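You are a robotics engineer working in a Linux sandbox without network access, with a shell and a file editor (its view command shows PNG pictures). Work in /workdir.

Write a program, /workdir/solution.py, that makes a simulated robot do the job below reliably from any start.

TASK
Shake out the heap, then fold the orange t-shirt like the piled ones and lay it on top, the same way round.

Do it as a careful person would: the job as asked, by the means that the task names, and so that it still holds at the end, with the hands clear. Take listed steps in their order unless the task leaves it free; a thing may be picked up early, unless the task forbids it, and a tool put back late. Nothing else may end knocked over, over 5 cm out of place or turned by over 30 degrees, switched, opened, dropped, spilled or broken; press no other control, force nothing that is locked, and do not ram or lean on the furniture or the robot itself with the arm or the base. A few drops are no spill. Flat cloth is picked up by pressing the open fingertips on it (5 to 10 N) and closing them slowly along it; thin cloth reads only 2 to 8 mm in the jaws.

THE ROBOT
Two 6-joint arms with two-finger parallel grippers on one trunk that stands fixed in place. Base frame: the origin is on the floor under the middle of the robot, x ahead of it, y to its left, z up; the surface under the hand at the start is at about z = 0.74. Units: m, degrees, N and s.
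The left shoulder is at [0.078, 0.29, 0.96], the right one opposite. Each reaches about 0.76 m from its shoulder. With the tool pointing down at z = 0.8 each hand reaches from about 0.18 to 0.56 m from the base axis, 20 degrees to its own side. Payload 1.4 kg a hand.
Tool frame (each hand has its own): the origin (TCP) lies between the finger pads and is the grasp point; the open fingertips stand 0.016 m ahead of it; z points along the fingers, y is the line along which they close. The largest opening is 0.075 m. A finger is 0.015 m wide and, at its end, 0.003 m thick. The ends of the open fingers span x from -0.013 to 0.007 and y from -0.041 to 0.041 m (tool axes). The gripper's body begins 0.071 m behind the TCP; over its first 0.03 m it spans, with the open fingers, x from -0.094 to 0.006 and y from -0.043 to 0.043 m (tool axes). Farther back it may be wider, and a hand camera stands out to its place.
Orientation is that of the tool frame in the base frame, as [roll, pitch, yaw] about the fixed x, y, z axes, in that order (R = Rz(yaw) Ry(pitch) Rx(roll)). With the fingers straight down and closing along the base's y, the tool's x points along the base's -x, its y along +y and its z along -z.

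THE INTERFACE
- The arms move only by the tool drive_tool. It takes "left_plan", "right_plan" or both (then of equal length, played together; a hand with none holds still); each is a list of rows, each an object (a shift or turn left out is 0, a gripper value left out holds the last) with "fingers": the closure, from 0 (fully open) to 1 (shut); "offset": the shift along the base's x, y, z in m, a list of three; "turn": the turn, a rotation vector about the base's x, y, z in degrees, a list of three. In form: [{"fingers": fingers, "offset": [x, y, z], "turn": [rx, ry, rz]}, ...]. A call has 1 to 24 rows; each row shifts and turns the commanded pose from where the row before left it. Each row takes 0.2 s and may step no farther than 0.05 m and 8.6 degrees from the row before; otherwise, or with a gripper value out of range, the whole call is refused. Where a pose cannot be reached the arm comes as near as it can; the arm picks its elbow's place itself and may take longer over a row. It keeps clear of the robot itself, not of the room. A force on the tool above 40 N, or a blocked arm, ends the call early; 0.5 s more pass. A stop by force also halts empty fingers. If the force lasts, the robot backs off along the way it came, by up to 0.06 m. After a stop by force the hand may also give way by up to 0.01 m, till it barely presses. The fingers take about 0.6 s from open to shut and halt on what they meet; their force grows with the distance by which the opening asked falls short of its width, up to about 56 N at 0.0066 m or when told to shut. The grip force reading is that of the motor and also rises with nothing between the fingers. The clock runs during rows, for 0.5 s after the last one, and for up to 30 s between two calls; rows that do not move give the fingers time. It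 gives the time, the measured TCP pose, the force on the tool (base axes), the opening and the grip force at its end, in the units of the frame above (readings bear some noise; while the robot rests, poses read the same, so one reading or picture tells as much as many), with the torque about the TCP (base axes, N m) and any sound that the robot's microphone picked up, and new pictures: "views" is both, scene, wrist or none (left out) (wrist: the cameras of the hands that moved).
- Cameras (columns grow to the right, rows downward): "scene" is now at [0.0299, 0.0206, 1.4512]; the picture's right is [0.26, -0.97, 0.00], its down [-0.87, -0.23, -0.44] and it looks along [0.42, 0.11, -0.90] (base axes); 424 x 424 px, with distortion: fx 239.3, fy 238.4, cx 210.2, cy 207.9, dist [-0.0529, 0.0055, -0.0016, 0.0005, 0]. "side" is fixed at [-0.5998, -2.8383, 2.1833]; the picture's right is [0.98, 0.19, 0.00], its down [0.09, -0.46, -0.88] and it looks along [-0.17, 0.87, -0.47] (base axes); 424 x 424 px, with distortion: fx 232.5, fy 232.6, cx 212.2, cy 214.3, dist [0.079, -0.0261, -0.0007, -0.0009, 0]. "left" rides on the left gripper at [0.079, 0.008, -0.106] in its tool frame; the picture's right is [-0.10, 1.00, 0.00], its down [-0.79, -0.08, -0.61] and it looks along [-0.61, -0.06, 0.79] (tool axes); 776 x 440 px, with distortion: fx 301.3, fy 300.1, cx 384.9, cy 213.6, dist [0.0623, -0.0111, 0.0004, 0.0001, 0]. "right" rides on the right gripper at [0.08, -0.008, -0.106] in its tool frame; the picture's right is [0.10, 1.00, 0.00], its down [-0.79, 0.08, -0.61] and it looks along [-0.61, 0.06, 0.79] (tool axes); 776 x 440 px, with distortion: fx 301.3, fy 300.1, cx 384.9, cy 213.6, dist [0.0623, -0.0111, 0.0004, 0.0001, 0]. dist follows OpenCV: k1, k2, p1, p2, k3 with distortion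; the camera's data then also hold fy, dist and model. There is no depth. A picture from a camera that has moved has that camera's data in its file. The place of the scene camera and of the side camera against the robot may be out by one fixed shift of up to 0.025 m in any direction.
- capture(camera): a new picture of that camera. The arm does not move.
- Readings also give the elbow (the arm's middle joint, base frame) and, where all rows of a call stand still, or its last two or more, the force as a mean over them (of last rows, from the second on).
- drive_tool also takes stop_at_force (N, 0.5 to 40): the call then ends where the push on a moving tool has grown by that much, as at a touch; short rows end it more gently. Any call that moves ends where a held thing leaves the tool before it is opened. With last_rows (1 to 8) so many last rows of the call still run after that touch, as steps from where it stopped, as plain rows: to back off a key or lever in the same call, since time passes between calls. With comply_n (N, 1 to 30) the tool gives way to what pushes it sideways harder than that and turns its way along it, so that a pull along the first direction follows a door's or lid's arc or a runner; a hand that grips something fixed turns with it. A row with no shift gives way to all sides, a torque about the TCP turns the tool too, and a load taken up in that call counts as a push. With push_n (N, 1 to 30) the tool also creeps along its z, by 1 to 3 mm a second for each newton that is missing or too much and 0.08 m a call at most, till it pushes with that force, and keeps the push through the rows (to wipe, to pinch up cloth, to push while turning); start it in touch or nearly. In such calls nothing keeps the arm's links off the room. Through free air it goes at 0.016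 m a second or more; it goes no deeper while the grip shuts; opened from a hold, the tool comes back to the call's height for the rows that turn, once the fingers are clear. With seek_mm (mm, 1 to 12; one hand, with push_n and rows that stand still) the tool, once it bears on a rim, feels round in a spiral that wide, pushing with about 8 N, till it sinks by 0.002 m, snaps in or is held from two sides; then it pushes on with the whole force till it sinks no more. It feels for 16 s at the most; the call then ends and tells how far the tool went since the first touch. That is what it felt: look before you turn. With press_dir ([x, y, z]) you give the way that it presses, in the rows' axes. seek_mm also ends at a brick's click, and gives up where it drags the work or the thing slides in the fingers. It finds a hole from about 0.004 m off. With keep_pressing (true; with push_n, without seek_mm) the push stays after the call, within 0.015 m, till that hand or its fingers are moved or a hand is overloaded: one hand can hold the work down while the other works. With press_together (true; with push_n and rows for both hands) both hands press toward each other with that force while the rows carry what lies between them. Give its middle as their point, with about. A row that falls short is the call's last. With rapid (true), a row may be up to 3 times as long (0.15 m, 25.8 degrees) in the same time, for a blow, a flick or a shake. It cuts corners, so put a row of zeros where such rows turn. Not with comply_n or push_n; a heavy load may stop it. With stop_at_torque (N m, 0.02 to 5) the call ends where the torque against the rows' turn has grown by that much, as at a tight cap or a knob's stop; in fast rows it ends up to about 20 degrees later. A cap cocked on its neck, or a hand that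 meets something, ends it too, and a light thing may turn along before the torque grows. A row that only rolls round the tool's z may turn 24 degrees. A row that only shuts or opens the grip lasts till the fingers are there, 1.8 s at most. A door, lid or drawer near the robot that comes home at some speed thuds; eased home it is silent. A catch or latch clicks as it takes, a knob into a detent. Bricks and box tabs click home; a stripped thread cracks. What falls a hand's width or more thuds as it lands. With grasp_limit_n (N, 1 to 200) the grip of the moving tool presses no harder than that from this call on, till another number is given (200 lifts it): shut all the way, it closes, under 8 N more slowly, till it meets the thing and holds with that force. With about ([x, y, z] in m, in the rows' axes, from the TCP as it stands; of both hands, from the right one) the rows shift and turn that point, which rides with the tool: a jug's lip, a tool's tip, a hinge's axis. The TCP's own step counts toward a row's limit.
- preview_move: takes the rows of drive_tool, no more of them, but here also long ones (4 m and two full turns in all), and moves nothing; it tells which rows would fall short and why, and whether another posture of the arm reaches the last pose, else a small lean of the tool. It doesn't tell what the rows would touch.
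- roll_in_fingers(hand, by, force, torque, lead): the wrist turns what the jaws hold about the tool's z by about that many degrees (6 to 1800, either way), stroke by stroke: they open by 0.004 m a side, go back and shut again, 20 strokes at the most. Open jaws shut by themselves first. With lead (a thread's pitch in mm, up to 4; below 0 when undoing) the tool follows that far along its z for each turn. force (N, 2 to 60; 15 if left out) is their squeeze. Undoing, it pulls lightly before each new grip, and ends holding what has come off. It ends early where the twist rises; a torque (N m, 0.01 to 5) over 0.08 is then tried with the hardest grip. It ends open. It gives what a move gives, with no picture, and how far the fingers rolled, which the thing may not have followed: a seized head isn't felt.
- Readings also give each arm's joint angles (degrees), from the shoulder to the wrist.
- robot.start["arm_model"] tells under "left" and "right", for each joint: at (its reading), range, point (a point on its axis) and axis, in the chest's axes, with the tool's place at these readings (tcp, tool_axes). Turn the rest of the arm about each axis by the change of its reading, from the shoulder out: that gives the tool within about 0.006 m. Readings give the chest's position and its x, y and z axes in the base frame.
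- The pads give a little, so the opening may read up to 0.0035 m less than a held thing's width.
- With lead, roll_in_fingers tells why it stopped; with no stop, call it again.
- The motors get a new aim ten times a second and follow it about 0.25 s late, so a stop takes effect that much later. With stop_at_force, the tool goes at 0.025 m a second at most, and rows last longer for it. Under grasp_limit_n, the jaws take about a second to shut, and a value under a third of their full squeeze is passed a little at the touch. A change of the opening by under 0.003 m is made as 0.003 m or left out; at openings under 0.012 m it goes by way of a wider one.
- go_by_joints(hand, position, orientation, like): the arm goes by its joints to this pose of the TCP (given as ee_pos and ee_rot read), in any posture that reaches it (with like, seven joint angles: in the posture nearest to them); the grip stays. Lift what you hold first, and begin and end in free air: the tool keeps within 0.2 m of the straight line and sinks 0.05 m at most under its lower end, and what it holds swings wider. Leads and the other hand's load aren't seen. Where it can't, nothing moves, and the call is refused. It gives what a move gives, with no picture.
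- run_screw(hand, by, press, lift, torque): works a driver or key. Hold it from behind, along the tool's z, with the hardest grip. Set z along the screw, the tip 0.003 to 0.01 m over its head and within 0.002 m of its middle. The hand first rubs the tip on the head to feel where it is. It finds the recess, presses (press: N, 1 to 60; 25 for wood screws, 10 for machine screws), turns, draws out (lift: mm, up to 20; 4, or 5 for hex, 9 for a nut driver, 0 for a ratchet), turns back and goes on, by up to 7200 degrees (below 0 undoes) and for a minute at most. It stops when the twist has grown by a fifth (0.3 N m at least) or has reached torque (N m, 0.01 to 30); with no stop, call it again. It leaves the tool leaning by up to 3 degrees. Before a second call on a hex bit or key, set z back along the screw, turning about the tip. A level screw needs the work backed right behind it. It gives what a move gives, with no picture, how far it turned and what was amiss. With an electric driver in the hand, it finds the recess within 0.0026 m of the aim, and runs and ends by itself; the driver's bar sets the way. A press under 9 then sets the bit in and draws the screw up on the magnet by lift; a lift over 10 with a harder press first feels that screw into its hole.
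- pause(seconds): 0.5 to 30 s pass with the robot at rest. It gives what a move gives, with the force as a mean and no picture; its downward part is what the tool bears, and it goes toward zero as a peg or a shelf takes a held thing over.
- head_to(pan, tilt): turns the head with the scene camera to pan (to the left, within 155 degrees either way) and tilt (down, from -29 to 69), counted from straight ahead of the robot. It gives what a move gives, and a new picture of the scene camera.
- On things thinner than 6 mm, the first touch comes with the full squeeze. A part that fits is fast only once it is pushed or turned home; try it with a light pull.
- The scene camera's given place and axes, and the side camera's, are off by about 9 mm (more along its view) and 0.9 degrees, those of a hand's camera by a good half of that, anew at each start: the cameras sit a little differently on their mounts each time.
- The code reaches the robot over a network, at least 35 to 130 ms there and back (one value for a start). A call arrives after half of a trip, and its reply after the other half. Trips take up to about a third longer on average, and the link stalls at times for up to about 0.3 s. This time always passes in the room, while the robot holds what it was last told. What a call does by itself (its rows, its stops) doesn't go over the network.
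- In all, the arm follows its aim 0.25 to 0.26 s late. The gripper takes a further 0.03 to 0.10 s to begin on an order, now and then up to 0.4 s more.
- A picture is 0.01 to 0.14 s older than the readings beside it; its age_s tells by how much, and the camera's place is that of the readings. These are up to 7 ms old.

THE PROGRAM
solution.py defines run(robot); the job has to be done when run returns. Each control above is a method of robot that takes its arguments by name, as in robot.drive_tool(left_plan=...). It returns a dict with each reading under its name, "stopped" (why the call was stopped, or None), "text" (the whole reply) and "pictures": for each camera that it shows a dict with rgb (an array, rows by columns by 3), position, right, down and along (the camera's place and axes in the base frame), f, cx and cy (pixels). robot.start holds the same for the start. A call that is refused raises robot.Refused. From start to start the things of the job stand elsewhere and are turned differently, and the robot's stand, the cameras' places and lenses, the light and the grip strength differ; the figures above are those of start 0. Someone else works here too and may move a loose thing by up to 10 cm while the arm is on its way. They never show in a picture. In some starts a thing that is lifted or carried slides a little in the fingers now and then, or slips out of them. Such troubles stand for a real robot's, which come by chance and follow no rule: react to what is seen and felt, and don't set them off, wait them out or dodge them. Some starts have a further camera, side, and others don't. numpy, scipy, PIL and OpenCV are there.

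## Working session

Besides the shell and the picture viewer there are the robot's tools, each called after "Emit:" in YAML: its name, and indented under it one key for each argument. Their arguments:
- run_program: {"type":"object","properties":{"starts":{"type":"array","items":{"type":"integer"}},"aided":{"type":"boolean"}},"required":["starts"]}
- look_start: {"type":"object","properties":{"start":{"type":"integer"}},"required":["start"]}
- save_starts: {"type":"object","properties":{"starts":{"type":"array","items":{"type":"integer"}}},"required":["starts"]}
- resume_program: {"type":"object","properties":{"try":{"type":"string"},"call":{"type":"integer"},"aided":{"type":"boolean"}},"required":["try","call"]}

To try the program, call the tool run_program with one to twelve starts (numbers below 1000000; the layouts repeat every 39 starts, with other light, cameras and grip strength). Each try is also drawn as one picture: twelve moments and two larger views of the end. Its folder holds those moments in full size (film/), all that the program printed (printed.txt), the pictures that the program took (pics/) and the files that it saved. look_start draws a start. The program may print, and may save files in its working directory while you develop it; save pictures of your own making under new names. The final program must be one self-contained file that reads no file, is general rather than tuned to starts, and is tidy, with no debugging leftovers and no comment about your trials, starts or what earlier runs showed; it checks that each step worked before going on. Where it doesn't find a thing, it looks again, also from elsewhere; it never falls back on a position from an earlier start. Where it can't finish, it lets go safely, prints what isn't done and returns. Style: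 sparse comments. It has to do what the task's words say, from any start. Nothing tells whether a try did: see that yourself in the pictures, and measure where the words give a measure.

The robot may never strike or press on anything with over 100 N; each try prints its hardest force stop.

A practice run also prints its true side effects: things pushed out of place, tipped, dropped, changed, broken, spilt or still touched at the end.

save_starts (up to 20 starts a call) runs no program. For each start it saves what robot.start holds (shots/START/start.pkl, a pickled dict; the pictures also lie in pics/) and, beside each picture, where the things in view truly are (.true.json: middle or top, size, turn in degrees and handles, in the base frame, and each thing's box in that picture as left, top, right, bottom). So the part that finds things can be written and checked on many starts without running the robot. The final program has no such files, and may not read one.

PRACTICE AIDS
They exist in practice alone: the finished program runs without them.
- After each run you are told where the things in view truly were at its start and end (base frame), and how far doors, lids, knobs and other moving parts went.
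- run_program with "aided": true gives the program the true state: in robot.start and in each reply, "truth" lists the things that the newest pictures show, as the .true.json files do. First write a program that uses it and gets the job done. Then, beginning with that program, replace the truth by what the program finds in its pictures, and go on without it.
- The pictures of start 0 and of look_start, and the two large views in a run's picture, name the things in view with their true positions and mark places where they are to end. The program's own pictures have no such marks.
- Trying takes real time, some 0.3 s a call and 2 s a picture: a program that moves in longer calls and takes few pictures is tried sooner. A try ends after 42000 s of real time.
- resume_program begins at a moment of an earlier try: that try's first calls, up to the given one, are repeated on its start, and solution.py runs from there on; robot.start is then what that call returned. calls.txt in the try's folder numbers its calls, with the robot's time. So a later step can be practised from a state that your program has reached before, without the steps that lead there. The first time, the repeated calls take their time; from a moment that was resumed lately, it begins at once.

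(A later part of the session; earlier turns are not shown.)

View /workdir/m.png

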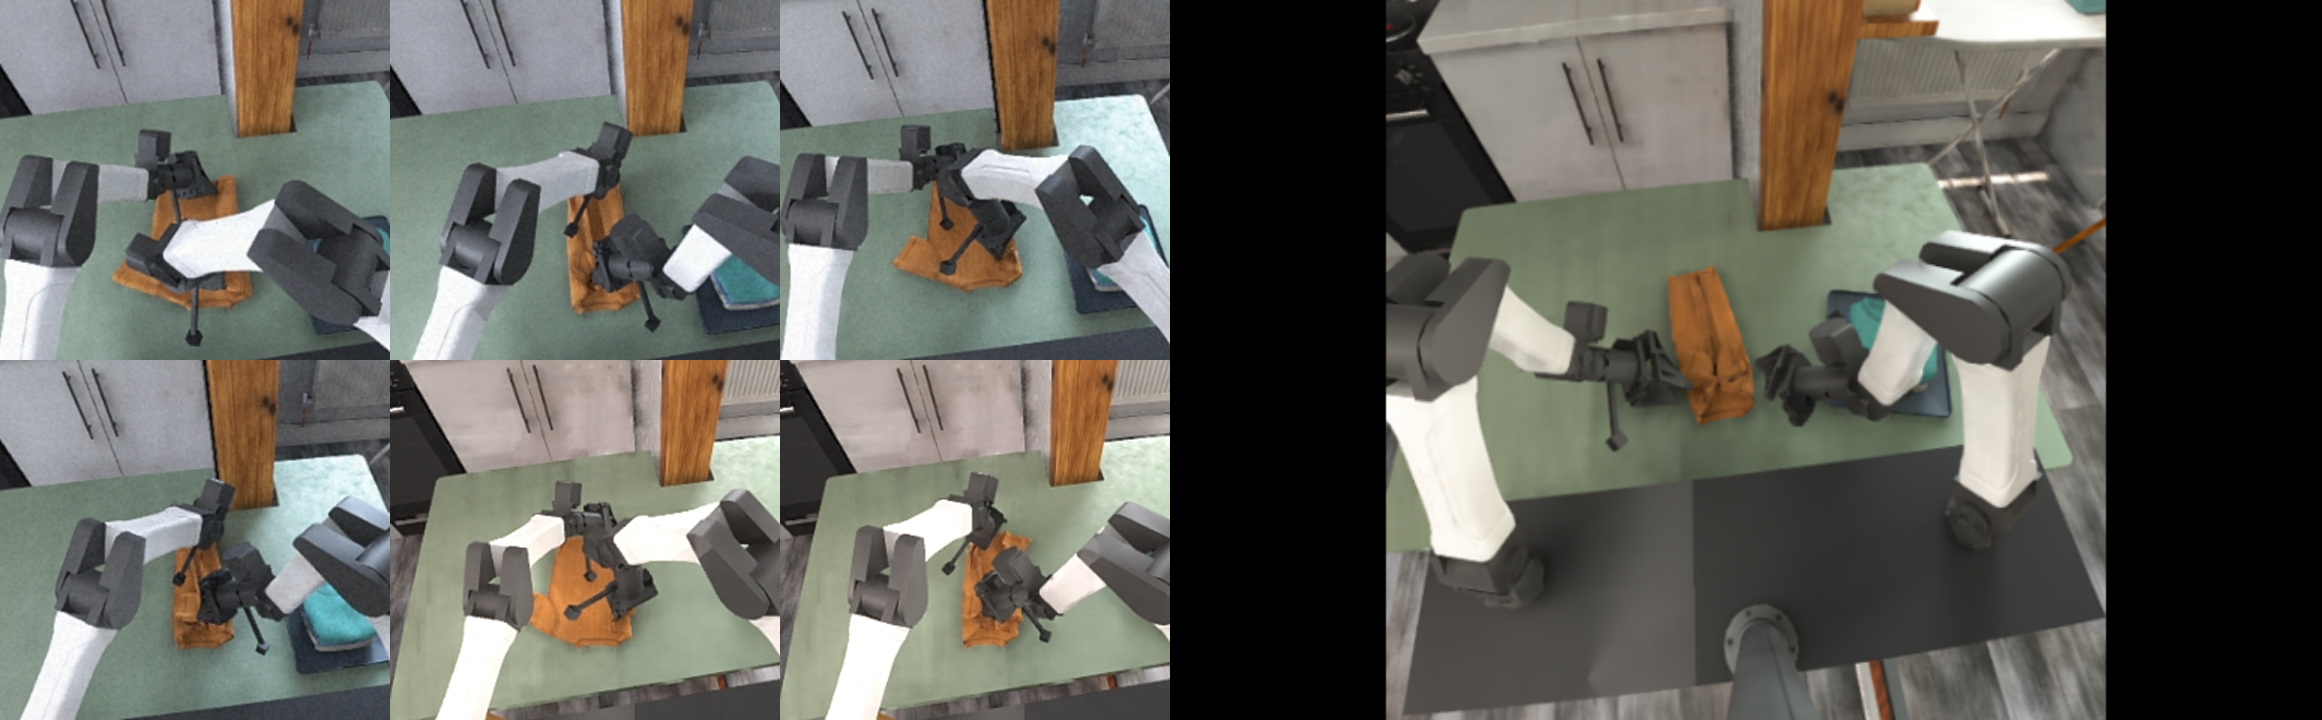

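```bash
cd /workdir; ls; ls dev; wc -l dev/*.py; cat dev/p1_base.py dev/p2_arm.py
```

```text
__pycache__
dev
m.png
m1.png
pics
runs
shots
solution.py
start0
top.png
cl.py
col.py
dbg.py
dry.py
dry2.py
e1.py
e10.py
e11.py
e12.py
e13.py
e2.py
e3.py
e4.py
e5.py
e6.py
e7.py
e8.py
e9.py
ev.py
fitc.py
fitc2.py
fitk.py
ga.py
gp.py
gq.py
kin.py
lib0.py
lib1.py
lib2.py
ly.py
mk.sh
mont.py
p1_base.py
p2_035.py
p2_arm.py
p2_old.py
p3_035.py
p3_old.py
p3_see.py
p4_023.py
p4_035.py
p4_038.py
p4_hang.py
p4_job.py
p4_old.py
pk.sh
probe.py
ps.py
reach.py
reach2.py
reach3.py
sc.py
seq.py
sm.py
st.py
sv.py
t1.py
tops.py
tpl.py
v.py
vis.py
wfit.py
wp.py
x.py
x_037.py
x_wide.py
     9 dev/cl.py
    21 dev/col.py
    95 dev/dbg.py
    54 dev/dry.py
    12 dev/dry2.py
    20 dev/e1.py
    45 dev/e10.py
    51 dev/e11.py
    40 dev/e12.py
    46 dev/e13.py
    11 dev/e2.py
    22 dev/e3.py
    44 dev/e4.py
    29 dev/e5.py
    24 dev/e6.py
    41 dev/e7.py
    43 dev/e8.py
    55 dev/e9.py
    13 dev/ev.py
    22 dev/fitc.py
    19 dev/fitc2.py
    14 dev/fitk.py
    34 dev/ga.py
    17 dev/gp.py
    17 dev/gq.py
    50 dev/kin.py
    51 dev/lib0.py
   124 dev/lib1.py
   138 dev/lib2.py
     9 dev/ly.py
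    10 dev/mont.py
    71 dev/p1_base.py
   261 dev/p2_035.py
   265 dev/p2_arm.py
   228 dev/p2_old.py
   247 dev/p3_035.py
   220 dev/p3_old.py
   286 dev/p3_see.py
   168 dev/p4_023.py
   204 dev/p4_035.py
   258 dev/p4_038.py
   205 dev/p4_hang.py
   253 dev/p4_job.py
   192 dev/p4_old.py
    18 dev/probe.py
    15 dev/ps.py
    16 dev/reach.py
    13 dev/reach2.py
    24 dev/reach3.py
     2 dev/sc.py
    10 dev/seq.py
    13 dev/sm.py
    14 dev/st.py
    23 dev/sv.py
    21 dev/t1.py
     9 dev/tops.py
    37 dev/tpl.py
     1 dev/v.py
    28 dev/vis.py
    68 dev/wfit.py
    12 dev/wp.py
    64 dev/x.py
    64 dev/x_037.py
    57 dev/x_wide.py
  4547 total
"""Shakes out the orange t-shirt, folds it like the piled ones and lays it on their pile."""
import copy

import cv2
import numpy as np
from scipy.ndimage import binary_fill_holes, distance_transform_edt
from scipy.optimize import least_squares
from scipy.spatial.distance import cdist
from scipy.spatial.transform import Rotation

HANDS = ('left', 'right')
SIDE = {'left': 1, 'right': -1}
UP = np.array([0., 0., 1.])
TABLE = 0.74
PILE_TOP = 0.804
TIP = 0.016


class Failed(Exception):
    """A step did not work."""


def vec(*values):
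    return np.array(values, float)


def dot(a, b):
    return (a * b).sum(-1, keepdims=True)


def unit(degrees):
    return vec(np.cos(np.radians(degrees)), np.sin(np.radians(degrees)), 0)


def turn(degrees):
    return Rotation.from_rotvec(np.array(degrees, float), degrees=True).as_matrix()


def turn_between(start, end):
    return Rotation.from_matrix(end @ start.T).as_rotvec(degrees=True)


def facing(heading, lean=0, tilt=0):
    """Fingers down, closing across the heading; lean swings them ahead, tilt to the left."""
    return turn([0, 0, heading]) @ turn([tilt, 0, 0]) @ turn([0, -lean, 0]) @ np.diag([-1., 1, -1])


class Frame:
    """A place on the table, with its first axis toward the collar and its second to the left."""

    def __init__(self, x, y, angle):
        self.x, self.y, self.angle = x, y, angle
        self.axes = np.array([unit(angle), unit(angle + 90), UP])

    def __call__(self, along, across, z=0.):
        return self.world(vec(along, across, z))

    def world(self, points):
        return vec(self.x, self.y, 0) + points @ self.axes

    def local(self, points):
        return (points - vec(self.x, self.y, 0)) @ self.axes.T

    def moved(self, along=0., across=0., angle=0.):
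        return Frame(*self(along, across)[:2], self.angle + angle)

    def toward(self, other, share):
        return Frame(*(a + (b - a) * share for a, b in
                       ((self.x, other.x), (self.y, other.y), (self.angle, other.angle))))


# ---------------------------------------------------------------- arms

LINKS = (0.264, 0.2522, 0.0739, 0.1825)
KINK = 13.75
JOINT_LOW, JOINT_HIGH = vec(-150, -84, 30, -83, -70, -112), vec(150, 114, 165, 83, 70, 112)
STIFFNESS = vec(80, 78, 80, 15, 12, 12)
RADII = vec(*[.035] * 4, .05, .04, .04, .04, .045, .035, .04, .035, .04, .05, .03, .025)
WRIST, BULKY = slice(8, 11), [-4, -3, -1]
# Balls round a hand (tool axes from the fingertips, and radius), which must clear the trunk's front beam.
HULL = np.array([(-.075, .041, -.078, .027), (-.075, -.041, -.078, .027), (-.008, .016, -.076, .05),
                 (-.008, -.016, -.076, .05), (.097, 0, -.13, .01), (-.012, 0, -.037, .049), (-.042, 0, -.193, .032)])
BEAM_FRONT, BEAM_BOTTOM, BEAM_TOP = .161, .8, .858
LEEWAY = np.array([(lean, tilt, yaw) for lean in range(-40, 41, 5) for tilt in range(-45, 46, 9)
                   for yaw in range(-30, 31, 10)], float)


class Posture:
    """Joints and covering balls of an arm with its fingertips at tip; takes many attitudes at once."""

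    def __init__(self, hand, tip, attitude):
        x, z = attitude[..., 0], attitude[..., 2]
        base = vec(.06, .3 * SIDE[hand], .96)
        wrist = tip - LINKS[3] * z - .044 * x
        out = (wrist - base) * vec(1, 1, 0)
        out /= np.sqrt(dot(out, out))
        across = np.cross(UP, out)
        last = z - across * dot(z, across)
        last /= np.sqrt(dot(last, last))
        normal = np.cross(last, across)
        shoulder, knuckle = base + .02 * out, wrist - LINKS[2] * last
        span = np.sqrt(dot(knuckle - shoulder, knuckle - shoulder))

        def pitch(v):
            return np.arctan2(dot(v, out), v[..., 2:]) % (2 * np.pi)

        bend = (LINKS[0] ** 2 + span ** 2 - LINKS[1] ** 2) / (2 * LINKS[0] * span)
        upper = pitch(knuckle - shoulder) - np.arccos(np.clip(bend, -1, 1))
        elbow = shoulder + LINKS[0] * (out * np.sin(upper) + UP * np.cos(upper))
        fore = pitch(knuckle - elbow)
        self.joints = vec(0, 0, KINK, -KINK, 0, 0) + np.degrees(np.concatenate(
            [np.arctan2(out[..., 1:2], out[..., :1]), upper, fore - upper, pitch(last) - fore,
             np.arcsin(dot(z, across)), np.arctan2(dot(np.cross(x, normal), z), -dot(normal, x))], -1))
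        self.slack = (np.minimum(self.joints - JOINT_LOW, JOINT_HIGH - self.joints).min(-1)
                      - 1e3 * np.maximum(span[..., 0] - LINKS[0] - LINKS[1], 0))
        self.balls = np.stack([
            *(a + (b - a) * t for a, b in ((shoulder, elbow), (elbow, knuckle)) for t in (0, .25, .5, .75)),
            knuckle, wrist + .04 * normal, wrist + .07 * normal, wrist + .035 * z, tip - .13 * z - .044 * x,
            tip - .11 * z - .05 * x, tip - .05 * z, tip - .122 * z + .08 * x], -2)
        hull = np.concatenate([self.balls[..., WRIST, :], tip + HULL[:, :3] @ np.swapaxes(attitude, -1, -2)], -2)
        nearest = np.clip(hull, (-1, -1, BEAM_BOTTOM), (BEAM_FRONT, 1, BEAM_TOP))
        self.clearance = (np.linalg.norm(hull - nearest, axis=-1) - np.r_[RADII[WRIST], HULL[:, 3]]).min(-1)
        self.pivots = [base, shoulder, elbow, knuckle, wrist, wrist]
        self.hinges = [UP, across, across, across, normal, z]


def pose_of(hand, joints):
    out, across = unit(joints[0]), unit(joints[0] + 90)
    upper, fore, last = (out * np.sin(a) + UP * np.cos(a) for a in
                         np.radians(np.cumsum(joints[1:4]) - vec(0, KINK, 0)))
    z = last * np.cos(np.radians(joints[4])) + across * np.sin(np.radians(joints[4]))
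    x = turn(z * joints[5]) @ np.cross(across, last)
    wrist = vec(.06, .3 * SIDE[hand], .96) + .02 * out + vec(*LINKS[:3]) @ np.array([upper, fore, last])
    return wrist + LINKS[3] * z + .044 * x, np.column_stack([x, np.cross(z, x), z])


def pressing(hand, tip, attitude, force):
    """The command under which the soft joints press the fingertips down at tip with that force."""
    arm = Posture(hand, tip, attitude)
    hinges = np.array(arm.hinges)
    levers = np.cross(hinges, tip - np.array(arm.pivots))
    give = levers @ (-force * UP) / STIFFNESS
    return tip + give @ levers, turn(np.degrees(give @ hinges)) @ attitude


def gaps(left, right):
    apart = cdist(left.reshape(-1, 3), right.reshape(-1, 3)).reshape(*left.shape[:2], *right.shape[:2])
    return (apart - RADII[:, None, None] - RADII).min((1, 3))


def attitudes(hand, tips, wish, level, pile):
    """The least costly attitudes near the wished one at all tips: costs, attitudes and balls at each tip."""
    leeway = LEEWAY[LEEWAY[:, 1] == 0] if level else LEEWAY
    options = (turn(np.outer(leeway[:, 2], UP)) @ wish @ turn(np.outer(leeway[:, 0], [0, -1, 0]))
               @ turn(np.outer(leeway[:, 1], [1, 0, 0])))
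    cost = leeway ** 2 @ vec(1, 1, 4 if level else 2)
    arms = [Posture(hand, tip, options) for tip in tips]
    for arm in arms:
        bulky = arm.balls[:, BULKY]
        ground = TABLE + .01
        if pile is not None:
            ground = np.where(np.linalg.norm(pile.local(bulky)[..., :2], axis=-1) < .14, PILE_TOP + .01, ground)
        above = (bulky[..., 2] - RADII[BULKY] - ground).min(1)
        slack = np.minimum(arm.slack, arm.joints[:, 2] - JOINT_LOW[2] - 15)
        cost = (cost + 1e3 * np.maximum((7 if level else 2) - slack, 0)
                + 1e6 * np.maximum(-np.minimum(above, arm.clearance - .02), 0))
    best = np.argsort(cost)[:200]
    return cost[best], options[best], [arm.balls[best] for arm in arms]


def arrange(wish, *others, level=False, pile=None):
    """Keeps the fingertips where wished and turns the hands so that the arms get there, and to the other poses."""
    options = [attitudes(hand, [poses[hand][0] for poses in (wish, *others)], wish[hand][1], level, pile)
               for hand in wish]
    total = options[0][0]
    if len(wish) == 2:
        apart = np.min(list(map(gaps, options[0][2], options[1][2])), 0)
        total = total[:, None] + options[1][0] + 2e5 * np.maximum(.036 - apart, 0)
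    picks = np.unravel_index(total.argmin(), total.shape)
    return {hand: (wish[hand][0], option[1][i]) for hand, option, i in zip(wish, options, picks)}


def shifted(poses, offset):
    return {hand: (tip + (offset[hand] if isinstance(offset, dict) else offset), attitude)
            for hand, (tip, attitude) in poses.items()}


def parted(poses, distance):
    """The poses with each hand that much farther from the other one."""
    line = poses['left'][0] - poses['right'][0]
    return shifted(poses, {hand: line / np.linalg.norm(line) * distance * SIDE[hand] for hand in HANDS})


def jaws(poses, opening):
    """The poses at which the lower fingertips of tilted jaws, that far open, lie at the given ones."""
    return shifted(poses, {hand: attitude[:, 1] * np.sign(attitude[2, 1]) * opening / 2
                           for hand, (_, attitude) in poses.items()})


class Arms:
    """Moves the hands by poses: {hand: (fingertip position, attitude)}."""

    PARKED = {'left': (vec(.25, .52, .96), facing(0, 10)), 'right': (vec(.2, -.58, .98), facing(-40))}

    def __init__(self, robot):
        self.robot, self.reading = robot, robot.start
        self.aim = {hand: self.pose(hand) for hand in HANDS}

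    def pose(self, hand):
        attitude = Rotation.from_euler('xyz', self.reading[hand + '_ee_rot'], degrees=True).as_matrix()
        return np.array(self.reading[hand + '_ee_pos']) + TIP * attitude[:, 2], attitude

    def sight(self, hand):
        return self.reading['pictures'][hand], *self.pose(hand), self.reading[hand + '_finger_gap']

    def holds(self, hand):
        return .0004 < self.reading[hand + '_finger_gap'] < .02

    def play(self, steps, openings=None, views=None, **options):
        """Runs one row a step and returns how many steps were left undone."""
        for first in range(0, len(steps), 24):
            plans = {hand + '_plan': [] for hand in steps[0]}
            for i, step in enumerate(steps[first:first + 24], first):
                for hand, (tip, attitude) in step.items():
                    tip0, attitude0 = self.aim[hand]
                    row = {'offset': (tip - tip0 - TIP * (attitude - attitude0)[:, 2]).tolist(),
                           'turn': turn_between(attitude0, attitude).tolist()}
                    if openings is not None:
                        row['fingers'] = float(1 - openings[min(i, len(openings) - 1)] / .075)
                    plans[hand + '_plan'].append(row)
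                    self.aim[hand] = tip, attitude
            if views and first + 24 >= len(steps):
                options['views'] = views
            self.reading = self.robot.drive_tool(**plans, **options)
            if self.reading['stopped'] or 'short by' in self.reading['text']:
                self.aim.update({hand: self.pose(hand) for hand in steps[0]})
                return len(steps) - first
        return 0

    def route(self, ways, speed, rate=40):
        keys = [{hand: self.aim[hand] for hand in ways[0]}, *ways]
        turns = [{h: turn_between(a[h][1], b[h][1]) for h in b} for a, b in zip(keys, ways)]
        times = np.cumsum([0] + [
            max(max(np.linalg.norm(b[h][0] - a[h][0]) / speed, np.linalg.norm(t[h]) / rate, 1e-6) for h in b)
            for a, b, t in zip(keys, ways, turns)])
        steps = []
        for now in np.linspace(0, times[-1], int(times[-1] / .2) + 2)[1:]:
            i = min(np.searchsorted(times, now), len(ways)) - 1
            share = (now - times[i]) / (times[i + 1] - times[i])
            steps.append({h: (tip + (ways[i][h][0] - tip) * share, turn(turns[i][h] * share) @ attitude)
                          for h, (tip, attitude) in keys[i].items()})
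        return steps

    def go(self, *ways, speed=.2, rest=0, **options):
        steps = self.route(ways, speed)
        return not self.play(steps + steps[-1:] * rest, **options)

    def travel(self, goal, **options):
        """Goes through free air by even turns of the joints."""
        for _ in range(2):
            ends = {h: (Posture(h, *self.aim[h]).joints, Posture(h, *goal[h]).joints) for h in goal}
            ways = [{h: pose_of(h, a + (b - a) * share) for h, (a, b) in ends.items()}
                    for share in np.linspace(0, 1, 13)[1:-1]]
            if self.go(*ways, goal, speed=.235, **options):
                return
        raise Failed('the hands could not get to their place')

    def park(self, **options):
        self.travel(self.PARKED, **options)

    def carry(self, *ways, speed=.18, **options):
        """Follows the ways with cloth in both hands, and goes on after a mere hitch."""
        for _ in range(3):
            done = self.go(*ways, speed=speed, **options)
            if not all(map(self.holds, HANDS)):
                raise Failed('the shirt slipped out of the fingers')
            if done:
                return
            distance = [sum(np.linalg.norm(way[h][0] - self.aim[h][0]) for h in HANDS) for way in ways]
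            ways = ways[min(np.argmin(distance) + 1, len(ways) - 1):]
        if distance[-1] > .04:
            raise Failed('the hands could not carry the shirt on')

    def press(self, poses, force=6, **options):
        """Lowers the fingertips on to what lies under them; the force may be given for each hand."""
        poses = dict(poses)
        force = force if isinstance(force, dict) else dict.fromkeys(poses, force)
        for _ in range(4):
            self.go({hand: pressing(hand, *pose, force[hand]) for hand, pose in poses.items()},
                    speed=.07, rest=2, **options)
            if self.reading['stopped']:
                return False
            excess = {hand: self.reading.get(hand + '_mean force', self.reading[hand + '_force'])[2] - force[hand]
                      for hand in poses}
            wrong = [hand for hand in poses if not -1.5 < excess[hand] < 8]
            if not wrong:
                break
            for hand in wrong:
                tip, attitude = poses[hand]
                poses[hand] = vec(*tip[:2], self.pose(hand)[0][2] - (.002 if excess[hand] < 0 else 0)), attitude
        return True

    def pinch(self, opening):
        """Closes the pressing fingertips along the cloth."""
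        self.play([shifted(self.aim, UP * .0015 * (i % 2)) for i in range(7)],
                  openings=[*np.linspace(opening, .015, 6)[1:], 0])
        return all(map(self.holds, HANDS))

    def let_go(self):
        self.play([self.aim], openings=[.03])
        back = shifted(self.aim, {hand: -.035 * attitude[:, 2] for hand, (_, attitude) in self.aim.items()})
        self.go(arrange(back), arrange(shifted(parted(back, .025), UP * .07)), speed=.12)

    def scoop(self, poses, opening, depth):
        """Slides the lower fingertips of tilted jaws from the poses under two opposite edges, and shuts them."""
        start = jaws({hand: (vec(*tip[:2], self.pose(hand)[0][2]), attitude)
                      for hand, (tip, attitude) in poses.items()}, -opening)
        end = parted(start, -depth)
        self.play([jaws(start, opening)])
        for rise in (-.002, .001, .004):
            if self.go(jaws(shifted(end, UP * rise), opening), speed=.025, stop_at_force=18):
                break
            self.go(shifted(parted(self.aim, .004), UP * .004))
        else:
            return False
        openings = [*np.linspace(opening, .015, 6)[1:], 0, 0]
        self.play([jaws(end, max(width, .01)) for width in openings], openings=openings)
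        return all(map(self.holds, HANDS))

    def unclasp(self):
        lower = jaws(self.aim, -.01)
        self.play([jaws(lower, width) for width in (.02, .03, .03)], openings=[.02, .03])
        out = arrange(shifted(parted(self.aim, .04), UP * .012))
        self.go(out, speed=.06)
        self.go(*(arrange(shifted(parted(out, .01), UP * rise)) for rise in (.03, .06, .1)), speed=.15)
```

```bash
cd /workdir; cat dev/p3_see.py
```

```text
# ---------------------------------------------------------------- sight

def outline(corners, z, step=.005):
    """Points along a closed line of (along, across) corners, and the normals on its left."""
    points, normals = [], []
    for a, b in zip(corners, np.roll(corners, -1, 0)):
        length = np.linalg.norm(b - a)
        count = max(1, int(length / step))
        points += [[*(a + (b - a) * (i + .5) / count), z] for i in range(count)]
        normals += [vec(a[1] - b[1], b[0] - a[0], 0) / length] * count
    return np.array(points), np.array(normals)


def joined(*outlines):
    return tuple(np.vstack(parts) for parts in zip(*outlines))


# The shirt's frame has its origin in the star on the chest.
HEM, NECK, COLLAR, HALF_WIDTH = -.219, .125, .141, .135
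HALF = [(HEM, .135), (-.015, .135), (-.03, .169), (.045, .216), (.103, .113), (.13, .056), (.141, .047),
        (.129, .025)]
SHIRT = np.array(HALF + [(NECK, 0)] + [(a, -b) for a, b in HALF[::-1]])
STAR = np.array([unit(36 * i)[:2] * (.016 if i % 2 else .04) for i in range(10)])
FOLDED = np.array([(-.083, .062), (-.072, .068), (-.022, .077), (.048, .079), (.066, .075), (.079, .054),
                   (.089, .048), (.083, .03), (.079, 0), (.081, -.02), (.088, -.037), (.078, -.043),
                   (.075, -.062), (.066, -.073), (.05, -.079), (-.064, -.075), (-.077, -.066),
                   (-.083, -.04), (-.087, 0)])
FLAT_EDGES = joined(outline(SHIRT, TABLE + .004), outline(STAR, TABLE + .007))
PILE_EDGES = outline(FOLDED, PILE_TOP - .01)
# A colour is its strong channel, its weak one and the least log ratio of the two.
ORANGE, TEAL = (0, 2, .48), (1, 0, .37)
CELL = .002
GRID = np.stack(np.meshgrid(np.arange(.05, .81, CELL), np.arange(-.64, .6, CELL), [0.], indexing='ij'),
                -1)[:, :, 0]


class View:
    """A picture with its camera."""

    def __init__(self, picture):
        self.position = np.array(picture['position'], float)
        self.axes = np.array([picture[key] for key in ('right', 'down', 'along')], float).T
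        self.focal = vec(picture['f'], picture.get('fy', picture['f']))
        self.centre = vec(picture['cx'], picture['cy'])
        self.lens = picture.get('dist', np.zeros(5))
        self.rgb = cv2.GaussianBlur(picture['rgb'].astype(np.float32), (0, 0), .6) + 3

    def moved(self, change, pivot):
        view, rotation = copy.copy(self), turn(change[3:])
        view.position = pivot + rotation @ (self.position - pivot) + change[:3]
        view.axes = rotation @ self.axes
        return view

    def project(self, points):
        seen = (points - self.position) @ self.axes
        x, y = np.moveaxis(seen[..., :2] / np.maximum(seen[..., 2:], 1e-3), -1, 0)
        k1, k2, p1, p2 = self.lens[:4]
        r = np.minimum(x * x + y * y, 3)
        gain = 1 + k1 * r + k2 * r * r
        return self.centre + self.focal * np.stack([x * gain + 2 * p1 * x * y + p2 * (r + 2 * x * x),
                                                    y * gain + 2 * p2 * x * y + p1 * (r + 2 * y * y)], -1)

    def sample(self, points):
        pixels = self.project(points).astype(np.float32)
        return cv2.remap(self.rgb, pixels, None, cv2.INTER_LINEAR, borderValue=(np.nan,) * 3)

    def tint(self, colour, points):
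        """By how much the colour passes its test at the points, allowing for glare, and its chroma."""
        rgb = self.sample(points)
        strong, weak = rgb[..., colour[0]], rgb[..., colour[1]]
        return np.log(strong / weak) + np.clip(strong / 130 - 1.83, 0, 1) - colour[2], strong - weak

    def cover(self, colour, z):
        """Over GRID at height z: 1 where the colour shows, -1 where another does, 0 where unseen."""
        return np.nan_to_num(np.sign(self.tint(colour, GRID + UP * z)[0]))

    def edges(self, colour, points, normals, reach):
        """Where the colour ends along each normal: which were found, their pixels, the pixel normals."""
        offsets = np.linspace(-reach, reach, 41)
        level, chroma = self.tint(colour, points[:, None] + normals[:, None] * offsets[:, None])
        width = int(np.clip(.05 / reach, 2, 8))
        crossing = (level[:, :-2 * width] > 0) & (level[:, 2 * width:] < 0)
        drop = np.where(crossing, np.nan_to_num(chroma[:, :-2 * width] - chroma[:, 2 * width:]), 0)
        middle = offsets[width:-width]
        best = middle[(drop * (1 - .5 * np.abs(middle) / reach)).argmax(1)]
        weight = np.maximum(drop, 0) ** 2 * (np.abs(middle - best[:, None]) < .004)
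        found = drop.max(1) > 12
        spots = points + normals * ((weight @ middle) / (weight.sum(1) + 1e-9))[:, None]
        pixels = self.project(spots)
        tangent = self.project(spots + np.cross(UP, normals) * 1e-3) - pixels
        return found, pixels[found], (tangent[:, ::-1] * vec(1, -1) / np.sqrt(dot(tangent, tangent)))[found]


class HandCamera:
    """A hand's camera, set right on its mount by the open fingertips that it shows."""

    def __init__(self, picture, tip, attitude, opening):
        view, ends, seen = View(picture), self.ends(tip, attitude, opening), []
        for column, row in view.project(ends).round().astype(int):
            patch = view.rgb[row - 45:row + 45, column - 35:column + 35]
            behind, finger = np.median(patch[:8].reshape(-1, 3), 0), patch[-8:].reshape(-1, 3)
            finger = finger[np.argsort(finger.sum(1))[:100]].mean(0)
            dark = biggest((patch - (behind + finger) / 2) @ (behind - finger) < 0)
            top = dark.any(1).argmax()
            seen.append([column - 35 + np.nonzero(dark[top:top + 3])[1].mean(), row - 45 + top] if top
                        else [np.nan] * 2)
        self.shift = np.zeros(3)
        if np.isfinite(seen).all():
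            fit = least_squares(lambda x: np.r_[(view.project(ends - attitude @ x * .005) - seen).ravel(), x],
                                np.zeros(3))
            if fit.cost < 15:
                self.shift = fit.x * .005

    @staticmethod
    def ends(tip, attitude, opening):
        return tip + np.outer([-1, 1], attitude[:, 1] * (opening / 2 + .0025)) + attitude[:, 0] * .004

    def view(self, picture, tip, attitude, opening):
        """The picture's view, with the gripper blanked."""
        view = View(picture)
        view.position += attitude @ self.shift
        rows, columns = np.indices(view.rgb.shape[:2])
        for (column, row), outward in zip(view.project(self.ends(tip, attitude, opening)), (-1, 1)):
            down, out = rows - row + 8, (columns - column) * outward
            view.rgb[(down > 120) | (down > 0) & (out > -12 - .15 * down) & (out < 10 + 1.3 * down)] = np.nan
        return view


def biggest(mask):
    count, labels, stats, _ = cv2.connectedComponentsWithStats(mask.astype(np.uint8), connectivity=4)
    return labels == 1 + stats[1:, 4].argmax() if count > 1 else mask


def drawn(corners, frame):
    cells = (frame.world(np.c_[corners, np.zeros(len(corners))]) - GRID[0, 0])[:, 1::-1] / CELL
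    mask = np.zeros(GRID.shape[:2], np.uint8)
    return cv2.fillPoly(mask, [np.round(cells * 16).astype(np.int32)], 1, shift=4) > 0


def overlap(a, b):
    return (a & b).sum() / max((a | b).sum(), 1)


def adjust(views, things, reaches=(.02, .012, .008, .006), freedom=(.03, .03, 10)):
    """Fits cameras and things to the edges seen.

    views: (view, pivot, spread of its six errors); things: (colour, edges, frame).
    """
    def state(x):
        cameras, places = x[:6 * len(views)].reshape(-1, 6), x[6 * len(views):].reshape(-1, 3)
        return ([view.moved(c * spread, pivot) for (view, pivot, spread), c in zip(views, cameras)],
                [frame.moved(*(p * freedom)) for (_, _, frame), p in zip(things, places)])

    def misfit(x):
        cameras, frames = state(x)
        return np.concatenate([x] + [
            dot(cameras[i].project(frames[j].world(things[j][1][0][found])) - pixels, normals)[:, 0]
            * 200 / cameras[i].rgb.shape[1] for i, j, (found, pixels, normals) in matches])

    x = np.zeros(6 * len(views) + 3 * len(things))
    for reach in reaches:
        cameras, frames = state(x)
        matches = [(i, j, camera.edges(colour, frames[j].world(points), normals @ frames[j].axes, reach))
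                   for i, camera in enumerate(cameras) for j, (colour, (points, normals), _) in enumerate(things)]
        x = least_squares(misfit, x, loss='soft_l1', xtol=1e-3, max_nfev=12).x
    return state(x)


def locate(view, colour, edges, frame):
    return adjust([(view, view.position, np.zeros(6))], [(colour, edges, frame)])[1][0]


def best_turn(mask, corners, middle):
    angle = max(range(-180, 180, 4), key=lambda a: overlap(mask, drawn(corners, Frame(*middle[:2], a))))
    return Frame(*middle[:2], angle)


def collar_shading(view, frame):
    """How uneven the pile's top looks where the frame puts the collar."""
    along, across = np.meshgrid(np.arange(.015, .066, .003), np.arange(-.036, .037, .003))
    shade = np.log(view.sample(frame.world(np.dstack([along, across, 0 * along + PILE_TOP]))).sum(-1))
    return np.nan_to_num(np.abs(cv2.Laplacian(cv2.GaussianBlur(shade, (0, 0), 1), -1))[2:-2, 2:-2]).mean()


def find_pile(view):
    top = biggest(view.cover(TEAL, PILE_TOP - .01) > 0)
    if not .018 < top.sum() * CELL ** 2 < .032:
        return None
    rough = best_turn(top, FOLDED, GRID[top].mean(0))
    rough = max((rough.moved(angle=angle) for angle in (0, 90, 180, -90)), key=lambda f: collar_shading(view, f))
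    pile = locate(view, TEAL, PILE_EDGES, rough)
    return Frame(pile.x, pile.y, (pile.angle + 180) % 360 - 180)


class Shirt:
    """What a view shows of the shirt on the table."""

    def __init__(self, view):
        self.view = view
        cloth = biggest(view.cover(ORANGE, TABLE + .007) > 0)
        self.mask = binary_fill_holes(cloth)
        self.area = self.mask.sum() * CELL ** 2
        star = biggest(self.mask & ~cloth)
        self.star = GRID[star].mean(0) if .0009 < star.sum() * CELL ** 2 < .003 else None

    def spread(self):
        """Its frame if it lies open with the front up."""
        if self.star is None:
            return None
        frame = locate(self.view, ORANGE, FLAT_EDGES, best_turn(self.mask, SHIRT, self.star))
        return frame if overlap(self.mask, drawn(SHIRT, frame)) > .75 else None

    def face_down(self):
        """Its frame, with the first axis toward the hem, when the collar is toward the robot."""
        middle, best = GRID[self.mask].mean(0), (0, None)
        for angle in range(140, 231, 3):
            frame = Frame(*middle[:2], angle).moved(.03)
            model = drawn(SHIRT, frame)
            shift = offset_between(model * 1., self.mask * 1.)
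            frame = Frame(*(frame(0, 0) + shift)[:2], angle)
            best = max(best, (overlap(self.mask, drawn(SHIRT, frame)), frame), key=lambda fit: fit[0])
        return self.refit(best[1].moved(angle=-180))

    def refit(self, back, folded=0):
        """The frame of the face-down shirt, fitted to its body's edges except on the folded side."""
        points, normals = outline(SHIRT, TABLE + .004)
        keep = (points[:, 0] > -.19) & (np.abs(points[:, 1]) < .136) & (-points[:, 1] * folded < .06)
        return locate(self.view, ORANGE, (points[keep], normals[keep]), back.moved(angle=180)).moved(angle=-180)

    def rim(self):
        """The points and normals of its outline."""
        contour = max(cv2.findContours(self.mask.astype(np.uint8), cv2.RETR_EXTERNAL, cv2.CHAIN_APPROX_NONE)[0], key=len)
        corners = cv2.approxPolyDP(contour, 1, True)[::-1, 0]
        points, normals = outline(GRID[corners[:, 1], corners[:, 0], :2], TABLE + .004)
        return points + normals * CELL / 2, normals

    def align(self, view, tip):
        """The view of a hand with a fingertip on the table at tip, moved to agree with this one, and how well."""
        drop = UP * (TABLE + .002 - tip[2])
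        view, tip = view.moved(np.r_[drop, 0, 0, 0], tip), tip + drop
        near = view.cover(ORANGE, TABLE + .004) * (np.linalg.norm(GRID[..., :2] - tip[:2], axis=-1) < .08)
        shift = -offset_between(self.mask * 2. - 1, near)
        rim = self.rim()
        view = adjust([(view.moved(np.r_[shift, 0, 0, 0], tip), tip + shift, vec(.01, .01, .001, 4, 4, 4))],
                      [(ORANGE, rim, Frame(0, 0, 0))], (.03, .025, .02, .012, .008), 0)[0][0]
        seen = np.isfinite(view.sample(rim[0] + rim[1] * vec(-.006, .006)[:, None, None])).all((0, 2))
        return view, view.edges(ORANGE, *rim, .006)[0][seen].mean() if seen.any() else 0

    def shoulder(self, back, side, widest, inset):
        """A place that far inside the upper seam of a sleeve, as far out as the sleeve allows."""
        cells = back.local(GRID[self.mask])
        end = np.percentile(side * cells[cells[:, 0] < 0, 1], 99.7)
        across = side * min(widest, end - .022)
        return vec(self.reach(back, across, -1) + .004 + inset * .87, across - side * inset * .5)

    def edge(self, frame, along, side):
        """How far the cloth goes to that side at this place on the first axis."""
        return self.reach(frame.moved(angle=90), -along, side)

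    def reach(self, frame, across, sign):
        """How far the cloth goes toward the collar (sign 1) or the hem (sign -1) on that line."""
        cells = frame.local(GRID[self.mask])
        along = cells[np.abs(cells[:, 1] - across) < .008, 0] * sign
        return sign * np.percentile(along, 99.5) if len(along) else 0.

    def box(self, angle, top):
        """The middle of the folded shirt, turned nearly by angle, with its half length and half width."""
        cells = GRID[binary_fill_holes(self.view.cover(ORANGE, top) > 0) & self.mask]
        frame = Frame(*cells.mean(0)[:2], angle)
        for _ in range(3):
            local = frame.local(cells)
            stations = np.linspace(*np.percentile(local[:, 0], [12, 85]), 9)
            sides = np.array([np.percentile(local[np.abs(local[:, 0] - a) < .006, 1], [0, 100]) for a in stations])
            slope, across = np.polyfit(stations, sides.mean(1), 1)
            ends = np.percentile(local[np.abs(local[:, 1]) < .06, 0], [.3, 99.7])
            frame = frame.moved(ends.mean(), across, np.degrees(slope))
        return frame, np.ptp(ends) / 2, np.diff(sides).mean() / 2


def offset_between(first, second, reach=35):
    """How far the second cover of GRID puts a thing from where the first one does."""
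    score = cv2.matchTemplate(first.astype(np.float32), second[reach:-reach, reach:-reach].astype(np.float32),
                              cv2.TM_CCORR)
    shifts = reach - np.stack(np.indices(score.shape), -1).reshape(-1, 2)
    return np.r_[shifts[(score.ravel() - .3 * dot(shifts, shifts)[:, 0]).argmax()] * CELL, 0]
```

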